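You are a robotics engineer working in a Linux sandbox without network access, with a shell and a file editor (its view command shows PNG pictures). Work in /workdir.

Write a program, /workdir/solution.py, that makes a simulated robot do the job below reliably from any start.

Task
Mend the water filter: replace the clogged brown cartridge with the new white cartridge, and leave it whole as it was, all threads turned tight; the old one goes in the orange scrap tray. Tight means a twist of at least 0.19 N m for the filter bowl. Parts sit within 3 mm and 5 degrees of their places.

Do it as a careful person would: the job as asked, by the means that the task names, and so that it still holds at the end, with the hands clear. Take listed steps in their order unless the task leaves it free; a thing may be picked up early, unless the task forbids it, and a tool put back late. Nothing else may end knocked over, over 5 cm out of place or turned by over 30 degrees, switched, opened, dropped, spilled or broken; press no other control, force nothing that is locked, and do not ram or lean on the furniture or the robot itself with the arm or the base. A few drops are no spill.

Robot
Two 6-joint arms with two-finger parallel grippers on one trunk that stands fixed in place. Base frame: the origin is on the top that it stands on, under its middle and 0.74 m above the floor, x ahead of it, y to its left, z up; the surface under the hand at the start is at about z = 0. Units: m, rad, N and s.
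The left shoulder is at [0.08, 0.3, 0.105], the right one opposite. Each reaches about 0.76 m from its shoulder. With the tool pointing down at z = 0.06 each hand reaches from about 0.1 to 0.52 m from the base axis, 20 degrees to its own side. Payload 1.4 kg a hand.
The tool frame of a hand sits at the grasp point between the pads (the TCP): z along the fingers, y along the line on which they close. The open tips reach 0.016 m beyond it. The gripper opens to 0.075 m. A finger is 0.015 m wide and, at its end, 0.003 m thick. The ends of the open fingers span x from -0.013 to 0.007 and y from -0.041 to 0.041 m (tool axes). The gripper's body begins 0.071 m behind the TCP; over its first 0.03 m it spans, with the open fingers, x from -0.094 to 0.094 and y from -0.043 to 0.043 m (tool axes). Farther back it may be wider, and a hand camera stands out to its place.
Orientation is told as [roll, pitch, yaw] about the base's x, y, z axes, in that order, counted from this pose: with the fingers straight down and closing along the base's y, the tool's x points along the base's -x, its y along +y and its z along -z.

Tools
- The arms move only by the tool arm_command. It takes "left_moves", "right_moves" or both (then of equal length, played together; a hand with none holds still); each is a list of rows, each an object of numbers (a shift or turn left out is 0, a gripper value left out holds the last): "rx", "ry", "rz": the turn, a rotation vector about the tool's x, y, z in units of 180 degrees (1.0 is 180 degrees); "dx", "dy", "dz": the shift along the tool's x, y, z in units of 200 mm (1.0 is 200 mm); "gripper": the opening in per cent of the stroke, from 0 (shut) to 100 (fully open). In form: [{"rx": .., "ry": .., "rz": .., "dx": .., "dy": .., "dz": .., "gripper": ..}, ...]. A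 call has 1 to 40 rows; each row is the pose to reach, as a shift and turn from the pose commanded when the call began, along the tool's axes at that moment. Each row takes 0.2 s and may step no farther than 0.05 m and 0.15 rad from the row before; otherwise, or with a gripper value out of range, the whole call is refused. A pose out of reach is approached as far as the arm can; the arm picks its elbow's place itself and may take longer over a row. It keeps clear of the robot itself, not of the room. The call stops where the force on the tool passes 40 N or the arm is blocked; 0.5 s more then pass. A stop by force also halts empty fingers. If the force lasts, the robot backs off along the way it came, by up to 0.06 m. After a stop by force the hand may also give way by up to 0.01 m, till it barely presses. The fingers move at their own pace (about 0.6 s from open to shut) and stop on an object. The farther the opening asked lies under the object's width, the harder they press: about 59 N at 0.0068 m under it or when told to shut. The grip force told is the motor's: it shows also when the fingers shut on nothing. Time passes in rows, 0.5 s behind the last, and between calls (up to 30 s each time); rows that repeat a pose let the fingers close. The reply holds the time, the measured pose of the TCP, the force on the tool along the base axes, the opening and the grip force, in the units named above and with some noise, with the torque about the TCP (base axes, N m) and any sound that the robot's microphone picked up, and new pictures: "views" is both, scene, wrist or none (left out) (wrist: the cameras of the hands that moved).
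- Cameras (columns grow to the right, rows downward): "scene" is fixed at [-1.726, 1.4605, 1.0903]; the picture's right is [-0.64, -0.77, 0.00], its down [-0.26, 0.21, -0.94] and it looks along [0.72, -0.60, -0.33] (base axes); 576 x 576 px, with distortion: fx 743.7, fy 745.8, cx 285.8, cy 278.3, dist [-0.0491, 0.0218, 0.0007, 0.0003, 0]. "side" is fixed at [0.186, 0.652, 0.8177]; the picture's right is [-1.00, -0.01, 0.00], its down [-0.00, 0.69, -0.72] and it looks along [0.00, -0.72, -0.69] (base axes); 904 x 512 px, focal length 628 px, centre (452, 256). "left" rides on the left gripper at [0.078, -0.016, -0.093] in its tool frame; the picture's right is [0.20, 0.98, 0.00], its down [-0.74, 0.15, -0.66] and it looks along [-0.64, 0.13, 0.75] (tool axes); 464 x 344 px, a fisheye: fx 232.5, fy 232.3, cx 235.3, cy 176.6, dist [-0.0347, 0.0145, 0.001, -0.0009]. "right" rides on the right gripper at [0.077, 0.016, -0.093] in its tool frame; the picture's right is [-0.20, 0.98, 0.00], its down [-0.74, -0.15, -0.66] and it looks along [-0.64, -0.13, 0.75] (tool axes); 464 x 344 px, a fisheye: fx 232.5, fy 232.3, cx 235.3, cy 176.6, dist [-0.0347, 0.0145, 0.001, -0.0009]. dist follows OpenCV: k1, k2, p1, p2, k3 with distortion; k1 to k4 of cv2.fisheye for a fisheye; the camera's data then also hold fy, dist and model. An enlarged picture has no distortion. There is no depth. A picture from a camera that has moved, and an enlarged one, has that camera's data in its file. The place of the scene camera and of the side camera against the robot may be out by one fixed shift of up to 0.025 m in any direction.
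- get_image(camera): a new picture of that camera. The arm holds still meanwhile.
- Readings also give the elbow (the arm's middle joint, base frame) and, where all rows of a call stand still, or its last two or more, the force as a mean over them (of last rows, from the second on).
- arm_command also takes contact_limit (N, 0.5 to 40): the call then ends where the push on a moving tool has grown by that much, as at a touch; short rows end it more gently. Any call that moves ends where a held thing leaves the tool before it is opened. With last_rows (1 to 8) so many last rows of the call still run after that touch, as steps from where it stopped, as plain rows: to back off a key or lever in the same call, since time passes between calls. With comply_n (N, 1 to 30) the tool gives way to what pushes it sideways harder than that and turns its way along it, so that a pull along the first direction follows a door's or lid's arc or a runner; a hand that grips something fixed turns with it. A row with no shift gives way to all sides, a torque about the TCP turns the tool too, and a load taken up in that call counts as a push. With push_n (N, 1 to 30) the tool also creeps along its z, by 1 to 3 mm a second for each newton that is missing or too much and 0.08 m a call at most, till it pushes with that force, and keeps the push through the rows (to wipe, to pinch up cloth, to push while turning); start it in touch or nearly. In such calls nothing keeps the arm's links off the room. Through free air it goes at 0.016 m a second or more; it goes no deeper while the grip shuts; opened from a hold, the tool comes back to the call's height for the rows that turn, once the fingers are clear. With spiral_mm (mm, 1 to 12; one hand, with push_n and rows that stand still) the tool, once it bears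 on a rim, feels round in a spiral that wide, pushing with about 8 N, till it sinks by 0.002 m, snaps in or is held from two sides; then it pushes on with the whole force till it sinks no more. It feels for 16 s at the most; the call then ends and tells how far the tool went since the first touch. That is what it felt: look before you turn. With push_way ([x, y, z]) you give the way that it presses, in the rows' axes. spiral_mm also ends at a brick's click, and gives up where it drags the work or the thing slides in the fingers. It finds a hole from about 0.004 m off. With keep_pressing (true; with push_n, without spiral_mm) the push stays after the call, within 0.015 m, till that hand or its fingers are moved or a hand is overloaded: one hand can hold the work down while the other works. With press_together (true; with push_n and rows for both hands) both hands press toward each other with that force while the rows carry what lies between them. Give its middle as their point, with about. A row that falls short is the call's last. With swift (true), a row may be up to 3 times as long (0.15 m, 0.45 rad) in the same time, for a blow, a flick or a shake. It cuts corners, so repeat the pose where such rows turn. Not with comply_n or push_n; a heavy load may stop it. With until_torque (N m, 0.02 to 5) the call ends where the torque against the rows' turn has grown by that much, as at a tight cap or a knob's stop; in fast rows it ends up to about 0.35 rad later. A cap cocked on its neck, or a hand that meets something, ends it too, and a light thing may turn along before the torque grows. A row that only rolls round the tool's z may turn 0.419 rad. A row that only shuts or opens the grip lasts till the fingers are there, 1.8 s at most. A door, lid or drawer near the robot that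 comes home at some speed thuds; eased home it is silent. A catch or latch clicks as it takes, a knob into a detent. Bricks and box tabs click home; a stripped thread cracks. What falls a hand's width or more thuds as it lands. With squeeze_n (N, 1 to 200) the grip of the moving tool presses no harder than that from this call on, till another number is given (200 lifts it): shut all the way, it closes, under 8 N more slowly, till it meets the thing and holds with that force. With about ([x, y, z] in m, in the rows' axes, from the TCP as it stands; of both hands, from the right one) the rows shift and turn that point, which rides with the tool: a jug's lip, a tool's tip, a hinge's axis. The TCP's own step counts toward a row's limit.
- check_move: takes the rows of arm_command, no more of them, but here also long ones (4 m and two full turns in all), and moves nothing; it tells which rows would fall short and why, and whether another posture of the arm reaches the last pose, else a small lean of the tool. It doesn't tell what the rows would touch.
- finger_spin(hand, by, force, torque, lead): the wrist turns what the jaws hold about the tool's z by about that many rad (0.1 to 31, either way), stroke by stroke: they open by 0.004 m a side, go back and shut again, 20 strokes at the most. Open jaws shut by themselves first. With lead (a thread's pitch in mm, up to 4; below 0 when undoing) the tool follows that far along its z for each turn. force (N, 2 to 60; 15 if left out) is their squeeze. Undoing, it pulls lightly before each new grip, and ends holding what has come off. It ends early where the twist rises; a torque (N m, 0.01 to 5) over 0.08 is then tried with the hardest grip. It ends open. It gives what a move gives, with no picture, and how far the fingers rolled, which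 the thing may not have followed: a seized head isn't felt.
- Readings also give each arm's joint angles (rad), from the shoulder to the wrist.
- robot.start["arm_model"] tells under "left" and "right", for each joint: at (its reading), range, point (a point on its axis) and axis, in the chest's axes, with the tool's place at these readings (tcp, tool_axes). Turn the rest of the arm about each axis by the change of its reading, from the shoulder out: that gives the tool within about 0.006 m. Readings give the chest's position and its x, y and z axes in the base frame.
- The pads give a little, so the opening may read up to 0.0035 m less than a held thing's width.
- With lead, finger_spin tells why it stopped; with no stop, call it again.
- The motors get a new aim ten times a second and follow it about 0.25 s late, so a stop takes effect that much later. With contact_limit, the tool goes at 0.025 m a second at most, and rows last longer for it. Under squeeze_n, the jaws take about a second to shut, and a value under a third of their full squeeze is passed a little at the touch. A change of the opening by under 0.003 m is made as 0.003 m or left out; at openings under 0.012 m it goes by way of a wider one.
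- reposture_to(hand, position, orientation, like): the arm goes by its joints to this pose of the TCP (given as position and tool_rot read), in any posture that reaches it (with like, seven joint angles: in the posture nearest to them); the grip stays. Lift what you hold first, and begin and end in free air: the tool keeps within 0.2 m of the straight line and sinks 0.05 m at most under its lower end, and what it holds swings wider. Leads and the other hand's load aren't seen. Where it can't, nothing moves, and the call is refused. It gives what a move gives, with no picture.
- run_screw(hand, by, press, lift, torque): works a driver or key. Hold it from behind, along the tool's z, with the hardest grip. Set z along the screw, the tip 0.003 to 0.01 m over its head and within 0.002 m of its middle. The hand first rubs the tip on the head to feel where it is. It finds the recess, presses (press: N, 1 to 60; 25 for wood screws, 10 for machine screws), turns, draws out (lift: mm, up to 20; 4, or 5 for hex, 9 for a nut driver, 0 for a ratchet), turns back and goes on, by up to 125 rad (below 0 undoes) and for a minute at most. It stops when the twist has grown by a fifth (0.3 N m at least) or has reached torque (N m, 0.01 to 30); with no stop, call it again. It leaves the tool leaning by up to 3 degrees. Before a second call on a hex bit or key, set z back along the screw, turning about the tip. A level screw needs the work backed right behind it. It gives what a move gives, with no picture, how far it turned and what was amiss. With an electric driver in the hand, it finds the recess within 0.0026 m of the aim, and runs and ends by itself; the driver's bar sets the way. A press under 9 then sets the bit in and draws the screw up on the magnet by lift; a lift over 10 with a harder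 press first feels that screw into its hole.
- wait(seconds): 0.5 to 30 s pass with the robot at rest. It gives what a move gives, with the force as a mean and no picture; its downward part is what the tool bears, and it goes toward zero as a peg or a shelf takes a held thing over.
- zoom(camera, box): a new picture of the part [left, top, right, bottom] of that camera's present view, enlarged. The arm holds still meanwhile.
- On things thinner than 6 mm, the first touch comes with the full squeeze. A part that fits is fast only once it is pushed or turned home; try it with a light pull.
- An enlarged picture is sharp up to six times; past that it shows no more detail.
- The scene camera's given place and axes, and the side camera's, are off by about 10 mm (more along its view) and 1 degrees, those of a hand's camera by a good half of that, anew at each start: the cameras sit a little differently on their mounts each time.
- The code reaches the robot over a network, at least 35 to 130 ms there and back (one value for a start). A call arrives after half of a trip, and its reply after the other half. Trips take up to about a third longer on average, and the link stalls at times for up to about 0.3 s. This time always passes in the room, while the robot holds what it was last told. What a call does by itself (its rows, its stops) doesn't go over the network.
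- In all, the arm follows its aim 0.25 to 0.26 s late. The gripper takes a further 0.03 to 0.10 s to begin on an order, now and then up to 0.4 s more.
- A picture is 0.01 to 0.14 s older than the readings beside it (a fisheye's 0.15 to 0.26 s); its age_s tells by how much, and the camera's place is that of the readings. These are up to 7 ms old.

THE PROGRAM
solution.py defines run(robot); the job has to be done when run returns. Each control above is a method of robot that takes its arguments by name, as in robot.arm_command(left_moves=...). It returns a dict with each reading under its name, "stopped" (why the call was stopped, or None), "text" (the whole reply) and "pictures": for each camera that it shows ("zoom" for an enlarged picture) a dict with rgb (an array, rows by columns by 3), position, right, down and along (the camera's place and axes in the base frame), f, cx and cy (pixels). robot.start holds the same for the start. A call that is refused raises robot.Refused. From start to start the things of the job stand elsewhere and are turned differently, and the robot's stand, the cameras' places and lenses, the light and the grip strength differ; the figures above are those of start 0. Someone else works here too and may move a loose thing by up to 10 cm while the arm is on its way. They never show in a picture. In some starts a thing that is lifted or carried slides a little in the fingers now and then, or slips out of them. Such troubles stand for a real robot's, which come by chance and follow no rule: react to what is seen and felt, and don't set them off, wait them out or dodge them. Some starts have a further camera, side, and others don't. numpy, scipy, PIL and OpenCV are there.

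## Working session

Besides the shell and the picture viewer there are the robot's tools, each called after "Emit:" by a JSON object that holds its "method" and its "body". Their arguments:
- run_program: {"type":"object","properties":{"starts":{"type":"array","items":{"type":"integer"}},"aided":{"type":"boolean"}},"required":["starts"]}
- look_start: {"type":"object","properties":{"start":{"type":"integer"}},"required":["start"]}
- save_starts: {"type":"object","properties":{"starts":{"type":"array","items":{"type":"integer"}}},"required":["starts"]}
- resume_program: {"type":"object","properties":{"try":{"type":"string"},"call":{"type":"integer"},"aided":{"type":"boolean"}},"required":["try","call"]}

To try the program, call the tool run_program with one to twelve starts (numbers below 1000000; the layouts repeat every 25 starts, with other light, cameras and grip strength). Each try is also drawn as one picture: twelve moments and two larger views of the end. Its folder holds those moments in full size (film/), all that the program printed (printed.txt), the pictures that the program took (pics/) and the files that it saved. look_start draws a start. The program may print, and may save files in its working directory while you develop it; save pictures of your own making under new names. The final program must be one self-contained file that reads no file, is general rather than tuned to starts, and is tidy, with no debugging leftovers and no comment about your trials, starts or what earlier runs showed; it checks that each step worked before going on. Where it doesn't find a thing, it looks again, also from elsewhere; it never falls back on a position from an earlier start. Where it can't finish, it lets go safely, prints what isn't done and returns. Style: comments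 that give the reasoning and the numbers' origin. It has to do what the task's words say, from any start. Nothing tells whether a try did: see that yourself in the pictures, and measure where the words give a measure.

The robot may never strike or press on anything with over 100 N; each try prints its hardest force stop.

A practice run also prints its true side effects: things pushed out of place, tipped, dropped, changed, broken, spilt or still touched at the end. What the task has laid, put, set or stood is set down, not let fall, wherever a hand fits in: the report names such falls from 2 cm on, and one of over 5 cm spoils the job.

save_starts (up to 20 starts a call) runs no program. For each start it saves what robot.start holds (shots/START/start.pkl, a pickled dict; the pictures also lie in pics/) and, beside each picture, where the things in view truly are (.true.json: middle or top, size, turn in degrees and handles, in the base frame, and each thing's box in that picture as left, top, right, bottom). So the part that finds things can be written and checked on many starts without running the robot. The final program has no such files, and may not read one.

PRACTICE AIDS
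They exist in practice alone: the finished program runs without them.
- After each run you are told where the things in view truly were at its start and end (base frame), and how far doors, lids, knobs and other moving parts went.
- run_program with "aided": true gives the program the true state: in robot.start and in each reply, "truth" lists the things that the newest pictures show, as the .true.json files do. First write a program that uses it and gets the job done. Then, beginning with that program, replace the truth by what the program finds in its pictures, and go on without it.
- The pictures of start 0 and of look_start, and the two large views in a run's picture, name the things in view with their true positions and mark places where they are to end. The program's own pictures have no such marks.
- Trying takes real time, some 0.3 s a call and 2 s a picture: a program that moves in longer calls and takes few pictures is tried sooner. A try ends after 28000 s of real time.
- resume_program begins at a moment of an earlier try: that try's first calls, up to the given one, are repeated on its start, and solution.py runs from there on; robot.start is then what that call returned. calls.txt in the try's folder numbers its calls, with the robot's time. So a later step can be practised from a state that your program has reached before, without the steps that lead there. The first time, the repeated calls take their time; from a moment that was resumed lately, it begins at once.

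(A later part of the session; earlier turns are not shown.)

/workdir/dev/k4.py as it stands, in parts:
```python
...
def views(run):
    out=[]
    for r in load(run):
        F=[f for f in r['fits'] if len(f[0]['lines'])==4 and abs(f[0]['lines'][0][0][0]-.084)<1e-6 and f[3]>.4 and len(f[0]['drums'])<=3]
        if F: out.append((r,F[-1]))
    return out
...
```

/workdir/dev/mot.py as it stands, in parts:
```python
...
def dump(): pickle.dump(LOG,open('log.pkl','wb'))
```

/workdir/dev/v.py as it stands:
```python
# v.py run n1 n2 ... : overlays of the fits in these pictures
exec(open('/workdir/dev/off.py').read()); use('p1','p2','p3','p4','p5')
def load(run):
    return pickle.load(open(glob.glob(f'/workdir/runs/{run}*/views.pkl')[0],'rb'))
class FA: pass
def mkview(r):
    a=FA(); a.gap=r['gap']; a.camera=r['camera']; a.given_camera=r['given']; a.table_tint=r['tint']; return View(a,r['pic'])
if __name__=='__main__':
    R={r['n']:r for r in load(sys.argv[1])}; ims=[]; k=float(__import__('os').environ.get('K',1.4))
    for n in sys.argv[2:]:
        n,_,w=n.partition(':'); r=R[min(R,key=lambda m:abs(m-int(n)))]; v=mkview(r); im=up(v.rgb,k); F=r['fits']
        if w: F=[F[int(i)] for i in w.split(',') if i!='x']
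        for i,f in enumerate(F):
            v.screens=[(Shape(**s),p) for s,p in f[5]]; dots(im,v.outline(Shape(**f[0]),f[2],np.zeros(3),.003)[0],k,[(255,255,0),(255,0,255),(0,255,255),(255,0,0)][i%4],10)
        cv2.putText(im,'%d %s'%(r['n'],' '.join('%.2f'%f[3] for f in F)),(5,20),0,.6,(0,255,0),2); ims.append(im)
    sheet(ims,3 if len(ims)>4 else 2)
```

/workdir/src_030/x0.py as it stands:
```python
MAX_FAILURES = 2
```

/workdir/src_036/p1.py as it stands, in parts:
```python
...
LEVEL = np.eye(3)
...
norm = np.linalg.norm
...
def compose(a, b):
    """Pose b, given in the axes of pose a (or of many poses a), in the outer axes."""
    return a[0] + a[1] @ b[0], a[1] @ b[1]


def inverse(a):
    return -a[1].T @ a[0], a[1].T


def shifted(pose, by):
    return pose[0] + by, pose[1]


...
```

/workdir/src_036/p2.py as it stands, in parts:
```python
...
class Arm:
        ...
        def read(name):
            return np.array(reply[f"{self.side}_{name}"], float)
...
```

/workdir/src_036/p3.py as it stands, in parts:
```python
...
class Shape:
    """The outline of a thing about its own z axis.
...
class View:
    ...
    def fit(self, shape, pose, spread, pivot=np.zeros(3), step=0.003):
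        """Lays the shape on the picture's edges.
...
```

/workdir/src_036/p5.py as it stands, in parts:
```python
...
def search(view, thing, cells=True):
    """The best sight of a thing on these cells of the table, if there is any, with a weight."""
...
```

View /workdir/pics/m.png

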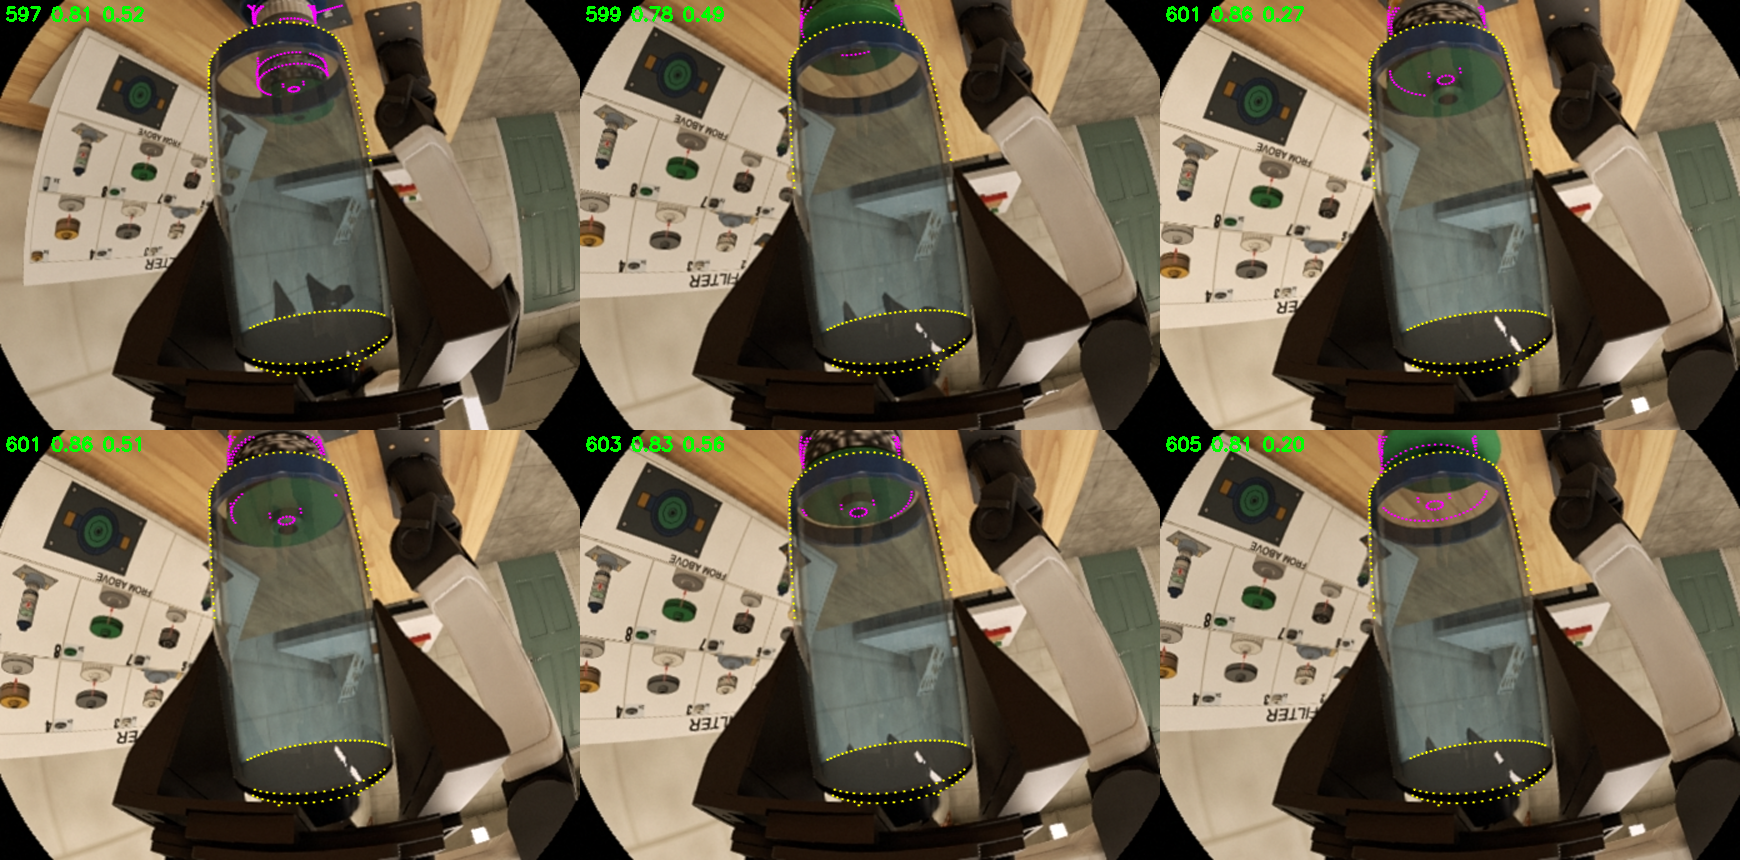

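```bash
cd /workdir; cat > dev/q5.py <<'EOF'
# multi-start first sights on logged views
exec(open('/workdir/dev/v.py').read().split("if __name__")[0])
out=[]
for d in sorted(sum((glob.glob(f'/workdir/runs/{r}_*') for r in sys.argv[2:]),[]))[int(sys.argv[1])::2]:
    for r in pickle.load(open(d+'/views.pkl','rb')):
        for i,f in enumerate(r['fits']):
            if f[6].shape==(6,6) and abs(f[6][0,0]-.012)<1e-9 and abs(f[6][2,2]-.007)<1e-9:
                v=mkview(r); v.screens=[(Shape(**s),p) for s,p in f[5]]; sh=Shape(**f[0]); pose=f[1]; res=[]
                for by in np.vstack([np.zeros(3),.018*LEVEL,-.018*LEVEL]):
                    st=shifted(pose,by); s=v.fit(sh,st,f[6],compose(inverse(st),v.tool)[0]); res.append(s)
                kind='tray' if sh.lines else ('F' if sh.sides else 'p')+('B' if any(abs(x[0]-.0176)<1e-6 for x in sh.rings) else '')+str(len(sh.drums))
                out.append(dict(run=d[14:],n=r['n'],i=i,kind=kind,start=pose,res=[tuple(s) for s in res],held=bool(i and r['gap']<.072)))
pickle.dump(out,open(f'/tmp/q5_{sys.argv[1]}.pkl','wb'))
EOF
(python3 dev/q5.py 0 032 035 036 & python3 dev/q5.py 1 032 035 036; wait); cat > dev/q6.py <<'EOF'
import pickle,numpy as np,collections
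np.set_printoptions(precision=1,suppress=True,linewidth=200)
O=sum((pickle.load(open(f'/tmp/q5_{k}.pkl','rb')) for k in(0,1)),[]); print(len(O)); S=collections.defaultdict(list)
for o in O:
    R=o['res']; e=[(m-.45)*L for p,m,L in R]; b=int(np.argmax(e)); top=np.array([0,0,.05])
    P=[p[0]+p[1]@top for p,m,L in R]; d=np.linalg.norm(P[b]-P[0]); S[o['kind']].append((R[0][1],R[b][1]))
    if d>.006 and R[b][1]>.45: print(o['run'],o['n'],o['kind'],'first %.2f L%.2f'%R[0][1:],'best#%d %.2f L%.2f'%(b,*R[b][1:]),'diff',(P[b]-P[0])*1000,'from start',(R[b][0][0]-o['start'][0])*1000,'agree',sum(np.linalg.norm(p-P[b])<.005 for p in P))
for k,v in sorted(S.items()): v=np.array(v); print(k,len(v),np.percentile(v[:,0],[0,2,10,50]).round(2).tolist(),np.percentile(v[:,1],[0,2,10,50]).round(2).tolist())
EOF
python3 dev/q6.py
```

```text
717
032_start41 91 FB6 first 0.55 L0.56 best#6 0.57 L0.60 diff [-3.1 -9.  -1.9] from start [-1.7  4.1 -5. ] agree 3
032_start41 388 p2 first 0.25 L0.30 best#5 0.92 L0.29 diff [ 35.6 -40.2  -7.4] from start [ 27.4 -36.9  -2.7] agree 1
032_start78 45 FB6 first 0.46 L0.52 best#6 0.76 L0.44 diff [ -0.7  -2.4 -12.2] from start [21.4 -6.8 -6.2] agree 4
032_start82 279 pB3 first 0.69 L0.58 best#1 0.72 L0.58 diff [ 9.4  0.1 -1.5] from start [ 9.1 -4.1  5.5] agree 2
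032_start82 423 tray first 0.92 L0.29 best#6 0.95 L0.30 diff [ -3.   -4.7 -12. ] from start [  5.6 -13.4 -17.7] agree 1
032_start82 464 p2 first 0.25 L0.23 best#5 0.85 L0.17 diff [-13.1 -34.2  -4.7] from start [ -5.8 -35.7   2.1] agree 2
032_start82 497 p3 first 0.19 L0.37 best#2 0.86 L0.33 diff [-11.2  56.8   3.2] from start [-6.1 38.3  6.3] agree 3
032_start82 524 F3 first 0.55 L0.73 best#3 0.68 L0.70 diff [ 2.   4.1 11.9] from start [ 5.2 30.7  7.8] agree 3
032_start82 577 F5 first 0.37 L0.83 best#5 0.61 L0.89 diff [  4.2 -29.2   0.3] from start [ -2.5 -22.2  14.5] agree 2
032_start82 593 pB3 first 0.68 L0.58 best#1 0.70 L0.58 diff [ 8.4  0.6 -1.4] from start [12.  -8.3  4.9] agree 3
032_start82 642 FB6 first 0.50 L0.65 best#2 0.50 L0.68 diff [ 7.4 -3.5 -0.7] from start [ -5.  -20.1  11.2] agree 1
035_start128 508 p2 first 0.37 L0.19 best#3 0.51 L0.19 diff [-7.2 -3.4 12.8] from start [ 7.   3.6 18. ] agree 1
035_start128 556 p2 first 0.41 L0.19 best#1 0.64 L0.14 diff [15.2  6.2  3.2] from start [19.   6.7 10.9] agree 1
035_start128 604 p2 first 0.37 L0.19 best#1 0.61 L0.14 diff [14.   6.1  5.7] from start [20.1  6.6 11.4] agree 1
035_start132 330 p2 first 0.25 L0.29 best#5 0.92 L0.26 diff [-27.7 -41.3  10.7] from start [-23.7 -35.2  15. ] agree 1
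035_start132 336 p2 first 0.27 L0.30 best#2 0.86 L0.26 diff [-6.3 40.7  7.1] from start [-11.8  40.6   4.2] agree 2
035_start132 454 p2 first 0.16 L0.26 best#5 0.84 L0.16 diff [  5.4 -46.1   4.9] from start [  6.1 -38.    4.3] agree 1
035_start132 505 F3 first 0.39 L0.69 best#2 0.67 L0.67 diff [ 0.8 27.  -3.5] from start [ 4.6 29.4  7.5] agree 2
035_start132 544 F5 first 0.27 L0.77 best#5 0.62 L0.88 diff [ 14.9 -25.6  13.1] from start [  3.1 -37.1  14.5] agree 1
035_start132 589 F9 first 0.57 L0.54 best#3 0.66 L0.50 diff [-1.2  3.   7.6] from start [ -5.8 -15.6  18. ] agree 1
035_start136 509 pB3 first 0.67 L0.54 best#5 0.70 L0.58 diff [12.3  2.5 -0.1] from start [13.1 19.8 -1. ] agree 1
035_start67 427 tray first 0.86 L0.29 best#4 0.90 L0.29 diff [-6.6 -2.4 -5.5] from start [-21.3 -12.9  -8.9] agree 4
036_start150 491 tray first 0.73 L0.28 best#6 0.80 L0.29 diff [-9.5 -3.  -7. ] from start [ -2.6  14.2 -13.3] agree 1
036_start152 291 tray first 0.81 L0.30 best#6 0.93 L0.31 diff [  6.2  -0.3 -25.8] from start [  6.8 -12.1 -21.8] agree 1
036_start156 502 FB6 first 0.71 L0.43 best#2 0.72 L0.44 diff [ 7.1 -4.6 -0.8] from start [  4.6 -11.1   2.3] agree 1
036_start170 578 F9 first 0.61 L0.58 best#3 0.71 L0.57 diff [-1.  -3.1 12. ] from start [ 6.5 16.7 15.5] agree 3
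032_start75 490 tray first 0.74 L0.29 best#6 0.77 L0.30 diff [-8.8 -3.3 -8. ] from start [  5.4   9.  -13.7] agree 1
032_start81 45 FB6 first 0.52 L0.65 best#4 0.56 L0.68 diff [-2.2 -7.3 -1.9] from start [  3.2 -12.5  -0.3] agree 2
032_start89 626 FB6 first 0.72 L0.41 best#2 0.74 L0.41 diff [ 7.4 -2.5 -0.7] from start [10.6  4.3 -3. ] agree 1
035_start134 542 F9 first 0.59 L0.44 best#3 0.78 L0.43 diff [-0.1 -2.7  8.2] from start [ 5.8 11.4 20. ] agree 2
035_start138 511 FB6 first 0.61 L0.87 best#3 0.71 L0.85 diff [-1.9  6.1  2.5] from start [-8.3 -4.9  6.2] agree 3
035_start144 45 FB6 first 0.57 L0.52 best#2 0.64 L0.53 diff [ 1.1  6.5 -2.7] from start [-1.8 14.   5.1] agree 2
035_start144 614 F9 first 0.54 L0.68 best#3 0.73 L0.68 diff [-0.3 -0.4  9.3] from start [-3.3 13.4 11.9] agree 4
036_start171 331 p2 first 0.27 L0.28 best#4 0.93 L0.27 diff [-21.3  11.5   7.6] from start [-24.   -6.4  11.8] agree 1
036_start171 545 F5 first 0.33 L0.80 best#2 0.65 L0.85 diff [ 0.7 24.5 13.3] from start [ 6.6 38.6 12.8] agree 1
036_start171 597 F9 first 0.52 L0.40 best#1 0.77 L0.58 diff [ 0.5  4.5 25.8] from start [12.5 14.1 21.9] agree 3
F3 33 [0.39, 0.48, 0.64, 0.69] [0.54, 0.62, 0.67, 0.7]
F5 102 [0.27, 0.37, 0.61, 0.69] [0.51, 0.56, 0.64, 0.7]
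F9 103 [0.52, 0.57, 0.61, 0.72] [0.57, 0.59, 0.66, 0.73]
FB6 140 [0.23, 0.37, 0.54, 0.66] [0.32, 0.41, 0.57, 0.68]
p2 90 [0.16, 0.25, 0.37, 0.88] [0.0, 0.47, 0.84, 0.9]
p3 74 [0.19, 0.71, 0.75, 0.81] [0.73, 0.76, 0.78, 0.83]
p5 70 [0.62, 0.64, 0.69, 0.75] [0.64, 0.66, 0.7, 0.76]
pB3 69 [0.67, 0.68, 0.7, 0.78] [0.7, 0.7, 0.73, 0.79]
tray 36 [0.73, 0.73, 0.8, 0.9] [0.77, 0.79, 0.86, 0.91]
```

```bash
cd /workdir; cat > dev/q7.py <<'EOF'
import glob,re,sys,collections,numpy as np
C=collections.defaultdict(collections.Counter); long=[]
for f in sorted(sum((glob.glob(f'/workdir/runs/{r}_*/dev.txt') for r in sys.argv[1:]),[])):
    cur=None
    for l in open(f):
        if re.search(r'> |STEP|OFFSET',l):
            if cur: 
                C[cur[0]][cur[1]]+=1
                if cur[1]>=6: long.append((f[14:-8],cur[2],cur[1]))
            m=re.search(r'> centre \w+ (.*) [\d.]+ ([\d.]+)',l); cur=m and [m.group(1)+' '+m.group(2),0,l.split()[0]]
        elif cur and re.search(r' \. [lr] n[1-5] ',l): cur[1]+=1
for k,v in sorted(C.items()): print(k,sorted(v.items()))
print(long)
EOF
python3 dev/q7.py 035 036; grep -h OFFSET runs/03[56]_*/dev.txt | sed 's/.*\[//; s/\]//' | awk '{print $3}' | sort -n | awk '{a[NR]=$1} END{for(i=1;i<=NR;i++) printf "%s ",a[i]}'
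```

```text
[]
-5.8 -5.7 -5.3 -4.6 -4.4 -4.3 -4.3 -4.1 -4.0 -4.0 -3.9 -3.8 -3.1 -3.1 -3.0 -2.9 -2.7 -2.6 -2.6 -2.4 -2.1 -1.8 -1.5 -1.5 -1.4 -1.3 -1.3 -1.1 -1.1 -1.0 -0.9 -0.8 -0.8 -0.8 -0.7 -0.7 -0.7 -0.7 -0.6 -0.6 -0.6 -0.6 -0.5 -0.5 -0.5 -0.4 -0.4 -0.4 -0.4 -0.4 -0.4 -0.4 -0.4 -0.3 -0.3 -0.3 -0.3 -0.3 -0.3 -0.2 -0.2 0.0 0.0 0.1 0.1 0.1 0.1 0.2 0.2 0.2 0.2 0.3 0.3 0.3 0.3 0.3 0.5 0.5 0.5 0.5 0.5 0.6 0.6 0.7 0.9 0.9 0.9 1.2 1.2 1.4 1.5 2.6 4.2 
```

```bash
cd /workdir; ls; ls src dev; wc -l src/*.py; cat d.sh b.sh; cat src/x0.py
```

```text
b.sh
d.sh
dev
pics
resume.txt
runs
shots
solution.py
src
src_030
src_031
src_035
src_036
start0
summ.py
dev:
all.sh
b.sh
b1.py
b2.py
b3.py
b4.py
b5.py
b6.py
b7.py
b8.py
c1.py
c2.py
c3.py
c4.py
c5.py
c6.py
cam.py
e1.py
e2.py
e3.py
e4.py
e5.py
e6.py
e7.py
ed.py
ex.py
f.py
fingers.npy
fit.py
g1.py
g2.py
g3.py
g4.py
jac.py
k1.py
k2.pkl
k2.py
k3.py
k4.py
k5.py
kin.py
l.sh
ld.py
lib.py
lw.py
m1.py
m2.py
mont.py
mot.py
o.sh
off.py
p1.py
pa.pkl
pa.py
pa2.pkl
pa2.py
pa3.py
pr.pkl
pr.py
pr2.py
pr3.py
pr4.py
pr5.py
q1.pkl
q1.py
q2.py
q3.py
q4.py
q5.py
q6.py
q7.py
rz.py
s1.py
sight.pkl
sight2.pkl
st.pkl
st.py
t1.py
t10.py
t11.py
t12.py
t13.py
t14.py
t15.py
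t16.py
t17.py
t18.py
t19.py
t2.py
t20.py
t21.py
t22.py
t23.py
t24.py
t25.py
t26.py
t27.py
t3.py
t4.py
t5.py
t6.py
t7.py
t8.py
t9.py
v.py
w1.py
w2.py
z.py

src:
dev0.py
e1.py
e2.py
e3.py
e4.py
e5.py
e6.py
e7.py
p1.py
p2.py
p3.py
p4.py
p5.py
p6.py
p7.py
p8.py
x0.py
x1.py
    92 src/dev0.py
    23 src/e1.py
     4 src/e2.py
    15 src/e3.py
    12 src/e4.py
    25 src/e5.py
     8 src/e6.py
    23 src/e7.py
   170 src/p1.py
   304 src/p2.py
   216 src/p3.py
   152 src/p4.py
   111 src/p5.py
    98 src/p6.py
   290 src/p7.py
   408 src/p8.py
     1 src/x0.py
    20 src/x1.py
  1972 total
#!/bin/sh
cd /workdir; ./b.sh p1.py p2.py p3.py p4.py p5.py p6.py p7.py p8.py dev0.py "$@"; python3 -c "import solution"
#!/bin/sh
cd /workdir/src; cat "$@" > ../solution.py
MAX_FAILURES = 3
```

```bash
cd /workdir; cat src/p1.py src/p2.py
```

```text
"""Mend the water filter: swap the clogged brown cartridge for the white one.

From the bottom up the filter is: a base bolted to the table, the brown
cartridge, a mesh, the resin cartridge, a mesh, the carbon cartridge, the green
strainer, and over them all the screwed-on bowl. Each part has a spigot on top
and a socket below. A cartridge sits loose on its spigot; the meshes and the
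strainer are push fits, so each comes up with the cartridge under it.

The arms' readings are a centimetre out, and the spigots allow about 2 mm. So
the readings only steer short moves: before every grasp and every fit the hand's
own camera measures the parts against the fingers and against each other.

Units are m, rad and N. A pose is a pair (position, rotation matrix).
"""
import itertools
from collections import namedtuple

import cv2
import numpy as np
from scipy.sparse.csgraph import dijkstra
from scipy.spatial import ConvexHull
from scipy.spatial.distance import cdist
from scipy.spatial.transform import Rotation


class Trouble(Exception):
    """A step did not work out."""


class Blocked(Trouble):
    """An arm finds no clear way to where it should go."""


# ---------------------------------------------------------------- geometry

UP = np.array([0.0, 0.0, 1.0])
LEVEL = np.eye(3)
DOWN = np.diag([-1.0, 1.0, -1.0])  # the tool's axes with the fingers straight down
DEG = np.pi / 180
norm = np.linalg.norm


def rot(vector):
    vector = np.asarray(vector, float)
    return Rotation.from_rotvec(vector.reshape(-1, 3)).as_matrix().reshape(vector.shape + (3,))


def rotvec(R):
    return Rotation.from_matrix(R).as_rotvec()


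def yawed(angle):
    return rot(np.multiply.outer(angle, UP))


def heading(angle):
    return np.stack([np.cos(angle), np.sin(angle), 0 * angle], -1)


def bearing(vector):
    return np.arctan2(vector[..., 1], vector[..., 0])


def leaning(yaw, tilt):
    """The tool with its fingers tilted from straight down toward the heading yaw."""
    return yawed(yaw) @ rot(np.multiply.outer(tilt, [0, -1, 0])) @ DOWN


def swing(a, b):
    """The shortest rotation vector that turns the unit vector a into b."""
    axis = np.cross(a, b)
    return axis * np.arctan2(norm(axis), a @ b) / (norm(axis) + 1e-12)


def compose(a, b):
    """Pose b, given in the axes of pose a (or of many poses a), in the outer axes."""
    return a[0] + a[1] @ b[0], a[1] @ b[1]


def inverse(a):
    return -a[1].T @ a[0], a[1].T


def shifted(pose, by):
    return pose[0] + by, pose[1]


def backed(pose, distance):
    """The tool drawn back along its fingers."""
    return pose[0] - distance * pose[1][..., 2], pose[1]


def raised(pose, height):
    """A thing moved along its own axis."""
    return backed(pose, -height)


def mated(slot, seat, R):
    """The tool's pose, near the orientation R, that puts slot (in tool axes) on seat, axis to axis."""
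    R = rot(swing(R @ slot[1][:, 2], seat[1][:, 2])) @ R
    return seat[0] - R @ slot[0], R


def arc(pose, axis, angle, step):
    """Poses that swing about the z of the pose axis."""
    turns = rot(np.outer(np.linspace(0, angle, int(abs(angle) / step) + 2), axis[1][:, 2]))
    return list(zip(axis[0] + turns @ (pose[0] - axis[0]), turns @ pose[1]))


def bent(poses, by):
    """The same path, shifted little by little until it ends that much aside."""
    return [shifted(pose, by * share) for pose, share in zip(poses, np.linspace(0, 1, len(poses)))]


def circle(radius, z, n=12):
    return radius * heading(np.arange(n) * 2 * np.pi / n) + z * UP


def between(a, b, n):
    """n poses in even steps from a to b, without a itself."""
    turn = rotvec(b[1] @ a[1].T)
    return [(a[0] + (b[0] - a[0]) * k / n, rot(turn * k / n) @ a[1]) for k in range(1, n + 1)]


# -------------------------------------------------------------- kinematics
# Lengths and joint ranges are those of robot.start["arm_model"].

UPPER_ARM, FOREARM, ELBOW_KINK = 0.264, 0.2522, 0.2403
SHOULDER_OUT, SHOULDER_UP, WRIST_LINK = 0.02, 0.105, 0.074
WRIST = np.array([-0.044, 0.0, -0.167])  # where the last two axes cross, in tool axes
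JOINT_LOW = np.array([-2.58, -1.53, 0.04, -1.53, -1.53, -2.05])
JOINT_HIGH = np.array([2.58, 2.05, 3.05, 1.53, 1.53, 2.05])


def solve_arm(foot, p, R):
    """Joint angles for tool poses, how far they are inside their ranges, and the arm's corners."""
    wrist = p + R @ WRIST
    azimuth = bearing(wrist - foot)
    out, across = heading(azimuth), heading(azimuth + np.pi / 2)
    x, z = R[..., 0], R[..., 2]
    pitch = np.arctan2((z * out).sum(-1), z[..., 2]) % (2 * np.pi)
    side = np.arcsin(np.clip((z * across).sum(-1), -1, 1))
    link = np.sin(pitch)[..., None] * out + np.cos(pitch)[..., None] * UP
    back = np.cross(across, link)
    roll = np.arctan2((np.cross(back, x) * z).sum(-1), (back * x).sum(-1))
    shoulder, knuckle = foot + SHOULDER_OUT * out + SHOULDER_UP * UP, wrist - WRIST_LINK * link
    span = knuckle - shoulder
    length = norm(span, axis=-1)
    bend = np.arccos(np.clip((length**2 - UPPER_ARM**2 - FOREARM**2) / (2 * UPPER_ARM * FOREARM), -1, 1))
    lift = np.arctan2((span * out).sum(-1), span[..., 2]) - np.arctan2(
        FOREARM * np.sin(bend), UPPER_ARM + FOREARM * np.cos(bend))
    q = np.stack([azimuth, lift, bend + ELBOW_KINK, pitch - lift - bend - ELBOW_KINK, side, roll], -1)
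    # A stretched elbow or a wrist over the foot's axis needs wide swings for small steps.
    room = np.minimum.reduce([np.minimum(q - JOINT_LOW, JOINT_HIGH - q).min(-1), 5 * (0.515 - length),
                              10 * (((wrist - foot) * out).sum(-1) - 0.05)])
    elbow = shoulder + UPPER_ARM * (np.sin(lift)[..., None] * out + np.cos(lift)[..., None] * UP)
    return q, room, (shoulder, elbow, knuckle, wrist, back)


def tool_at(foot, q):
    """The tool's poses at these joint angles."""
    azimuth, lift, bend, wrist_pitch, side, roll = np.moveaxis(q, -1, 0)[..., None]
    out, across = heading(azimuth[..., 0]), heading(azimuth[..., 0] + np.pi / 2)
    upper, fore, link = (np.sin(angle) * out + np.cos(angle) * UP
                         for angle in (lift, lift + bend - ELBOW_KINK, lift + bend + wrist_pitch))
    wrist = foot + SHOULDER_OUT * out + SHOULDER_UP * UP + UPPER_ARM * upper + FOREARM * fore + WRIST_LINK * link
    z, back = np.cos(side) * link + np.sin(side) * across, np.cross(across, link)
    x = np.cos(roll) * back + np.sin(roll) * np.cross(z, back)
    R = np.stack([x, np.cross(z, x), z], -1)
    return wrist - R @ WRIST, R


# --------------------------------------------------------------- obstacles
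# An obstacle is a function that gives each point's distance from it.

def post(centre, radius, top):
    def distance(X):
        out, over = norm(X[..., :2] - centre[:2], axis=-1) - radius, X[..., 2] - top
        return np.hypot(np.maximum(out, 0), np.maximum(over, 0)) + np.minimum(np.maximum(out, over), 0)
    return distance


def convex(pose, faces):
    """A body bounded by faces (normal, offset) in its own axes."""
    normals = np.array([n for n, _ in faces], float)
    offsets = np.array([d for _, d in faces])
    return lambda X: ((X - pose[0]) @ pose[1] @ normals.T - offsets).max(-1)


def block(pose, half_x, half_y, top):
    def distance(X):
        local = (X - pose[0]) @ pose[1]
        beyond = np.concatenate([abs(local[..., :2]), local[..., 2:]], -1) - [half_x, half_y, top]
        return norm(np.maximum(beyond, 0), axis=-1) + np.minimum(beyond.max(-1), 0)
    return distance


def rod(a, b, radius):
    def distance(X):
        along = ((X - a) * (b - a)).sum(-1) / ((b - a)**2).sum(-1)
        return norm(X - a - np.clip(along, 0, 1)[..., None] * (b - a), axis=-1) - radius
    return distance


def balls(centres, radii):
    return lambda X: (cdist(X.reshape(-1, 3), centres) - radii).min(-1).reshape(X.shape[:-1])


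def fixtures():
    """The table and the robot's own mast, which leans back from a round foot at the origin."""
    return {"table": lambda X: X[..., 2],
            "mast foot": post(np.zeros(3), 0.04, 0.085),
            "mast": rod(np.array([0.01, 0, 0.06]), np.array([-0.145, 0, 0.6]), 0.021)}


# The hand as balls (x, y, z, radius) in tool axes, sized from pictures of it and from
# the robot's description. A finger's y counts from its inner face.
FINGER_BALLS = np.array([[1, 2, 10, 7], [-6, 4, -8, 12], [-22, 6, -24, 12], [0, 10, -32, 14],
                         [-42, 12, -46, 17], [-2, 15, -55, 18], [-70, 12, -66, 15]]) / 1000
PALM_BALLS = np.array([[x, y, -89, 18] for x in (-78, -44, -10) for y in (-32, 0, 32)]
                      + [[-44, 0, -125, 36], [30, 0, -100, 12], [55, 0, -100, 12]]) / 1000
CAMERA_BALL = np.array([0.087, 0.018, -0.11, 0.02])  # on the right hand; mirrored on the left


# -------------------------------------------------------------------- arms

FULL_OPENING = 0.075
OUT_OF_REACH = "out of reach"  # the robot's words for a row that fell short
DRAG = np.array([0.13, 0.16, 0.13, 0.5, 0.45, 0.5]) * DEG  # two thirds of the lag that friction gives each joint
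LEVER = np.array([0.3, 0.3, 0.3, 0.24, 0.17, 0.12])  # about how far the hand moves per radian of each joint


def camera_pose(picture):
    axes = np.transpose([picture[name] for name in ("right", "down", "along")])
    return np.array(picture["position"], float), Rotation.from_matrix(axes).as_matrix()


class Arm:
    """One arm: its readings, its shape, and moves that check their own outcome."""

    def __init__(self, robot, side, room):
        self.robot, self.side, self.room = robot, side, room
        self.mirror = np.array([1, 1 if side == "right" else -1, 1])
        self.foot = np.array(robot.start["arm_model"][side]["point"][0]) * [1, 1, 0]
        self.base = block((self.foot, LEVEL), 0.032, 0.105, 0.056)  # as check_move has it
        self.other = None
        self.held = None  # the pile in the fingers, with its pose in tool axes
        self.hold = self.stance = None  # how it was taken, and how it seemed to lean as it stood
        self.way_out = None  # where to draw back to while the hand is at work on something
        self.rest = self.look_pose(-30, 0, 0.3)  # with the elbow over the foot, out of the other hand's way
        self.failed = []  # joint angles at which something went wrong
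        self.table_tint = None
        self.note(robot.start)
        # The camera's pose in tool axes, as the robot gives it and as measured.
        self.given_camera = self.camera = compose(inverse(self.pose), camera_pose(robot.start["pictures"][side]))
        self.aim = self.pose  # the commanded pose; the soft joints rest a few mm off it

    def note(self, reply):
        def read(name):
            return np.array(reply[f"{self.side}_{name}"], float)
        self.pose = read("position"), Rotation.from_euler("xyz", read("tool_rot")).as_matrix() @ DOWN
        self.force, self.torque, self.gap = read("ft_force"), read("torque"), float(read("finger_gap"))

    def misses(self, pile):
        """Whether the fingers have shut too far to be holding a pile."""
        return self.gap < 2 * pile.reach - 0.012

    def underside(self):
        """The pose, in tool axes, of the side on which the load is set down: the one that faces from the palm."""
        return self.held.pose if self.held.pose[1][2, 2] < 0 else compose(self.held.pose, UPSIDE_DOWN)

    def slide(self):
        """How far the load has slid down since it was taken."""
        p, R = self.underside()
        return (PINCH - p) @ R[:, 2] - self.hold.height

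    def azimuth(self, point):
        return bearing(point - self.foot)

    def body(self, p, R, opening=None):
        """Balls that cover the arm at these poses: 13 for the links, then palm, fingers and load.

        With an opening, the hand is taken to be empty and that far open.
        """
        _, room, (shoulder, elbow, knuckle, wrist, back) = solve_arm(self.foot, p, R)
        links = [shoulder + (elbow - shoulder) * t for t in np.linspace(0, 1, 6)]
        links += [elbow + (knuckle - elbow) * t for t in np.linspace(0.2, 1, 5)] + [wrist, wrist - 0.06 * back]
        radii = [0.05] + [0.035] * 4 + [0.045] + [0.03] * 4 + [0.04, 0.036, 0.036]
        finger = FINGER_BALLS + [0, (opening or self.gap) / 2, 0, 0]
        hand = np.vstack([PALM_BALLS, CAMERA_BALL * [*self.mirror, 1], finger, finger * [1, -1, 1, 1]]
                         + ([self.held.balls()] if self.held and not opening else []))
        centres = p[..., None, :] + hand[:, :3] @ np.swapaxes(R, -1, -2)
        return np.concatenate([np.stack(links, -2), centres], -2), np.r_[radii, hand[:, 3]], room

    def clearance(self, p, R, target=None, opening=None):
        """Least distance from anything at each pose; the end of a joint's range counts as near.

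        With a target, the poses are those of some later work on it: the hand may meet
        it, the fingers may come near the table, and the other arm will be at rest.
        """
        centres, radii, room = self.body(p, R, opening)
        hand, fingers = 13, 14 + len(PALM_BALLS)
        other = self.other.body(*self.other.rest, FULL_OPENING) if target else self.other.body(*self.other.pose)
        other[1][5] = 0.09  # the robot's own guard keeps this far from an elbow
        obstacles = {**self.room, "arm": balls(*other[:2]), "its base": self.other.base}
        least = 0.15 * (room - 0.03)
        for key, distance in obstacles.items():
            part = slice(1, hand if key is target else fingers if target and key == "table" else None)
            least = np.minimum(least, (distance(centres[..., part, :]) - radii[part]).min(-1))
        for own in (self.base, rod(centres[..., :1, :], centres[..., 5:6, :], 0.036)):
            least = np.minimum(least, (own(centres[..., hand:, :]) - radii[hand:]).min(-1))
        return least

    def look_pose(self, inward, roll, reach=0.26):
        """A pose high over everything: the leaflet is 0.265 m tall, and z = 0.33 needs this much tilt."""
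        azimuth, roll = np.array([inward, roll]) * self.mirror[1] * DEG
        return self.foot + reach * heading(azimuth) + 0.33 * UP, leaning(azimuth, 52 * DEG) @ yawed(roll)

    def rows(self, poses, gripper=None):
        rows, last = [], np.zeros(3)
        for pose in poses:
            shift, turn = compose(inverse(self.aim), pose)
            turn = rotvec(turn)
            # Past half a turn the vector has to go on growing, or the wrist would go back the other way.
            last = min(turn, turn * (1 - 2 * np.pi / (norm(turn) + 1e-9)), key=lambda v: norm(v - last) + 1e-6 * norm(v))
            row = dict(zip(("dx", "dy", "dz", "rx", "ry", "rz"), np.r_[shift / 0.2, last / np.pi].tolist()))
            rows.append(row if gripper is None else dict(row, gripper=gripper))
        return rows

    def play(self, poses, gripper=None, **options):
        return play({self: poses}, gripper, **options)

    def reaches(self, poses):
        """Asks the robot, whose guard knows its shape better. The first rows may lead out of a tight spot."""
        picks = np.unique(np.linspace(min(2, len(poses) - 1), len(poses) - 1, 40).astype(int))
        reply = self.robot.check_move(**{self.side + "_moves": self.rows([poses[k] for k in picks])})
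        return "every row is in reach" in reply["text"]

    def line(self, pose, step=0.02, start=None):
        start = start or self.aim
        size = max(norm(pose[0] - start[0]), 0.2 * norm(rotvec(pose[1] @ start[1].T)))
        return between(start, pose, max(1, int(np.ceil(size / step))))

    def joints(self, pose):
        return solve_arm(self.foot, *pose)[0]

    def nudge(self, pose, step=0.01):
        """A short move in free air that allows for friction, so that the reading ends on pose.

        Any lag beyond friction's comes from a load or from a stop. Counting the aim anew leaves it in place.
        """
        now, goal = self.joints(self.pose), self.joints(pose)
        lag = np.clip(self.joints(self.aim) - now, -1.5 * DRAG, 1.5 * DRAG)
        self.aim = tool_at(self.foot, now + lag)
        lead = np.clip(lag + 3 * (goal - now), np.minimum(lag, -DRAG), np.maximum(lag, DRAG))
        aim = tool_at(self.foot, goal + lead)
        return self.play(self.line(aim, step) + [aim])

    def glide(self, pose, step=0.01):
        """Like nudge, where a stop means that something is in the way."""
        stopped = self.nudge(pose, step)
        if stopped:
            raise Trouble(f"the {self.side} hand was stopped: {stopped}")

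    def back_out(self):
        """Draws back from the work, as far as the joints allow."""
        way_out, self.way_out = self.way_out, None
        stopped = self.nudge(way_out)
        if stopped and stopped != OUT_OF_REACH:
            raise Trouble(f"the {self.side} hand was stopped as it drew back: {stopped}")

    def grip(self, opening, squeeze=200):
        self.play([self.aim], float(np.clip(opening / FULL_OPENING, 0, 1) * 100), squeeze_n=squeeze)

    def lean(self, R):
        """How far the load leans with the tool at these orientations."""
        return np.arccos(abs(R[..., 2, :] @ self.held.pose[1][:, 2]).clip(0, 1)) if self.held else 0

    def route(self, goal, margin, steepest, seed):
        """Poses from here to goal, along a roadmap of straight moves of the joints that favours open space."""
        rng, count = np.random.default_rng(seed), 500 * (seed + 1)
        ends = np.array([self.joints(self.aim), self.joints(goal)])
        azimuth = rng.uniform(ends[:, 0].min() - 0.5, ends[:, 0].max() + 0.5, count)
        p = self.foot + rng.uniform(0.14, 0.38, (count, 1)) * heading(azimuth) + rng.uniform(0.1, 0.38, (count, 1)) * UP
        yaw = azimuth + rng.normal(0, 0.8, count)
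        if steepest < 30 * DEG:
            R = yawed(yaw - bearing(goal[1][:, 1]) + np.pi / 2) @ goal[1]
        else:
            R = leaning(yaw, rng.uniform(0, 90 * DEG, count)) @ yawed(rng.normal(0, 0.6, count))
        spread = solve_arm(self.foot, p, R)[0][(self.clearance(p, R) > 0.025) & (self.lean(R) < steepest)][:60 * (seed + 1)]
        near = np.repeat(ends, 80, 0) + rng.normal(size=(160, 6)) * rng.uniform(0.05, 0.3, (160, 1))

        def clearance(q):
            p, R = tool_at(self.foot, q)
            return np.where(self.lean(R) < steepest, self.clearance(p, R), -1)

        def toll(clear):
            return 1 + (np.maximum(0.05 - clear, 0) / 0.012)**2

        near = near[np.argsort(-clearance(near).reshape(2, 80))[:, :12] + [[0], [80]]].reshape(-1, 6)
        nodes = np.vstack([ends, near, spread])
        least = min(margin, clearance(ends).min() - 0.002)
        length = norm((nodes[:, None] - nodes) * LEVER, axis=-1) + 1e-6
        cost, checked = length + 0.03, set()  # what a move costs at least, until it has been checked
        while True:
            total, previous = dijkstra(np.where(np.isfinite(cost), cost, 0), indices=1, return_predecessors=True)
            if not np.isfinite(total[0]):
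                return None
            chain = [0]
            while chain[-1] != 1:
                chain.append(previous[chain[-1]])
            unchecked = [move for move in zip(chain, chain[1:]) if move not in checked]
            if not unchecked:
                break
            for i, j in unchecked:
                clear = clearance(np.linspace(nodes[i], nodes[j], int(length[i, j] / 0.015) + 2))
                cost[i, j] = cost[j, i] = (0.03 + length[i, j] * toll(clear).mean()) if clear.min() > least else np.inf
                checked |= {(i, j), (j, i)}
        q = np.vstack([np.linspace(nodes[i], nodes[j], int(length[i, j] / 0.004) + 2)[1:] for i, j in zip(chain, chain[1:])])
        poses = [self.aim]
        for pose in zip(*tool_at(self.foot, q)):
            if len(self.line(pose, 0.022, poses[-1])) > 1:
                poses.append(pose)
        return poses[1:] + self.line(goal, 0.022, poses[-1])

    def travel(self, goal):
        """Takes a way that leaves room for the readings' error and keeps a load level, if there is one."""
        level = max(self.lean(self.aim[1]), self.lean(goal[1])) + 15 * DEG if self.held else np.pi
        steep = level if self.held and CARBON in self.held.parts else np.pi  # it stands loose on its mesh
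        for seed, (margin, steepest) in enumerate([(0.024, level), (0.012, level), (0.012, steep), (0.012, steep)]):
            poses = self.route(goal, margin, steepest, seed)
            if poses and self.reaches(poses):
                stopped = self.play(poses + [goal])
                if stopped:
                    raise Trouble(f"the {self.side} arm was stopped on its way: {stopped}")
                return
        self.failed.append(self.joints(goal))
        raise Blocked(f"the {self.side} arm finds no clear way")


def play(moves, gripper=None, **options):
    """Plays lists of poses on one or both arms. Returns why the robot stopped or fell short, or None."""
    count, robot = max(len(poses) for poses in moves.values()), next(iter(moves)).robot
    for first in range(0, count, 40):
        picks = range(first, min(first + 40, count))
        parts = {arm: [poses[min(k, len(poses) - 1)] for k in picks] for arm, poses in moves.items()}
        reply = robot.arm_command(**{arm.side + "_moves": arm.rows(poses, gripper) for arm, poses in parts.items()},
                                  **options)
        stopped = reply["stopped"] or (OUT_OF_REACH if OUT_OF_REACH in reply["text"] else None)
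        for arm, poses in parts.items():
            arm.note(reply)
            arm.other.note(reply)
            arm.aim = arm.pose if stopped else poses[-1]
        if stopped:
            return stopped
    return None


def rise(arm):
    """Poses from the start up to looking height, before anything is known of the table.

    The hand tilts late, unless its reach asks for it sooner, and its camera keeps over one
    spot. So it sweeps little space that it didn't fill at the start.
    """
    p, R = arm.aim
    azimuth, camera = arm.azimuth(p), CAMERA_BALL[:3] * [1, 0, 1]
    poses, spot = [arm.aim], p + R @ camera
    for z in np.linspace(p[2], 0.33, 16)[1:]:
        tilts = np.linspace(np.interp(z, [0.17, 0.33], [0, 50]), 60, 40) * DEG
        turned = rot(-np.outer(tilts, heading(azimuth + np.pi / 2))) @ R
        places = (spot - turned @ camera) * [1, 1, 0] + z * UP
        k = np.argmax(solve_arm(arm.foot, places, turned)[1] > 0.06)
        poses += arm.line((places[k], turned[k]), 0.025, poses[-1])
    return poses[1:]
```

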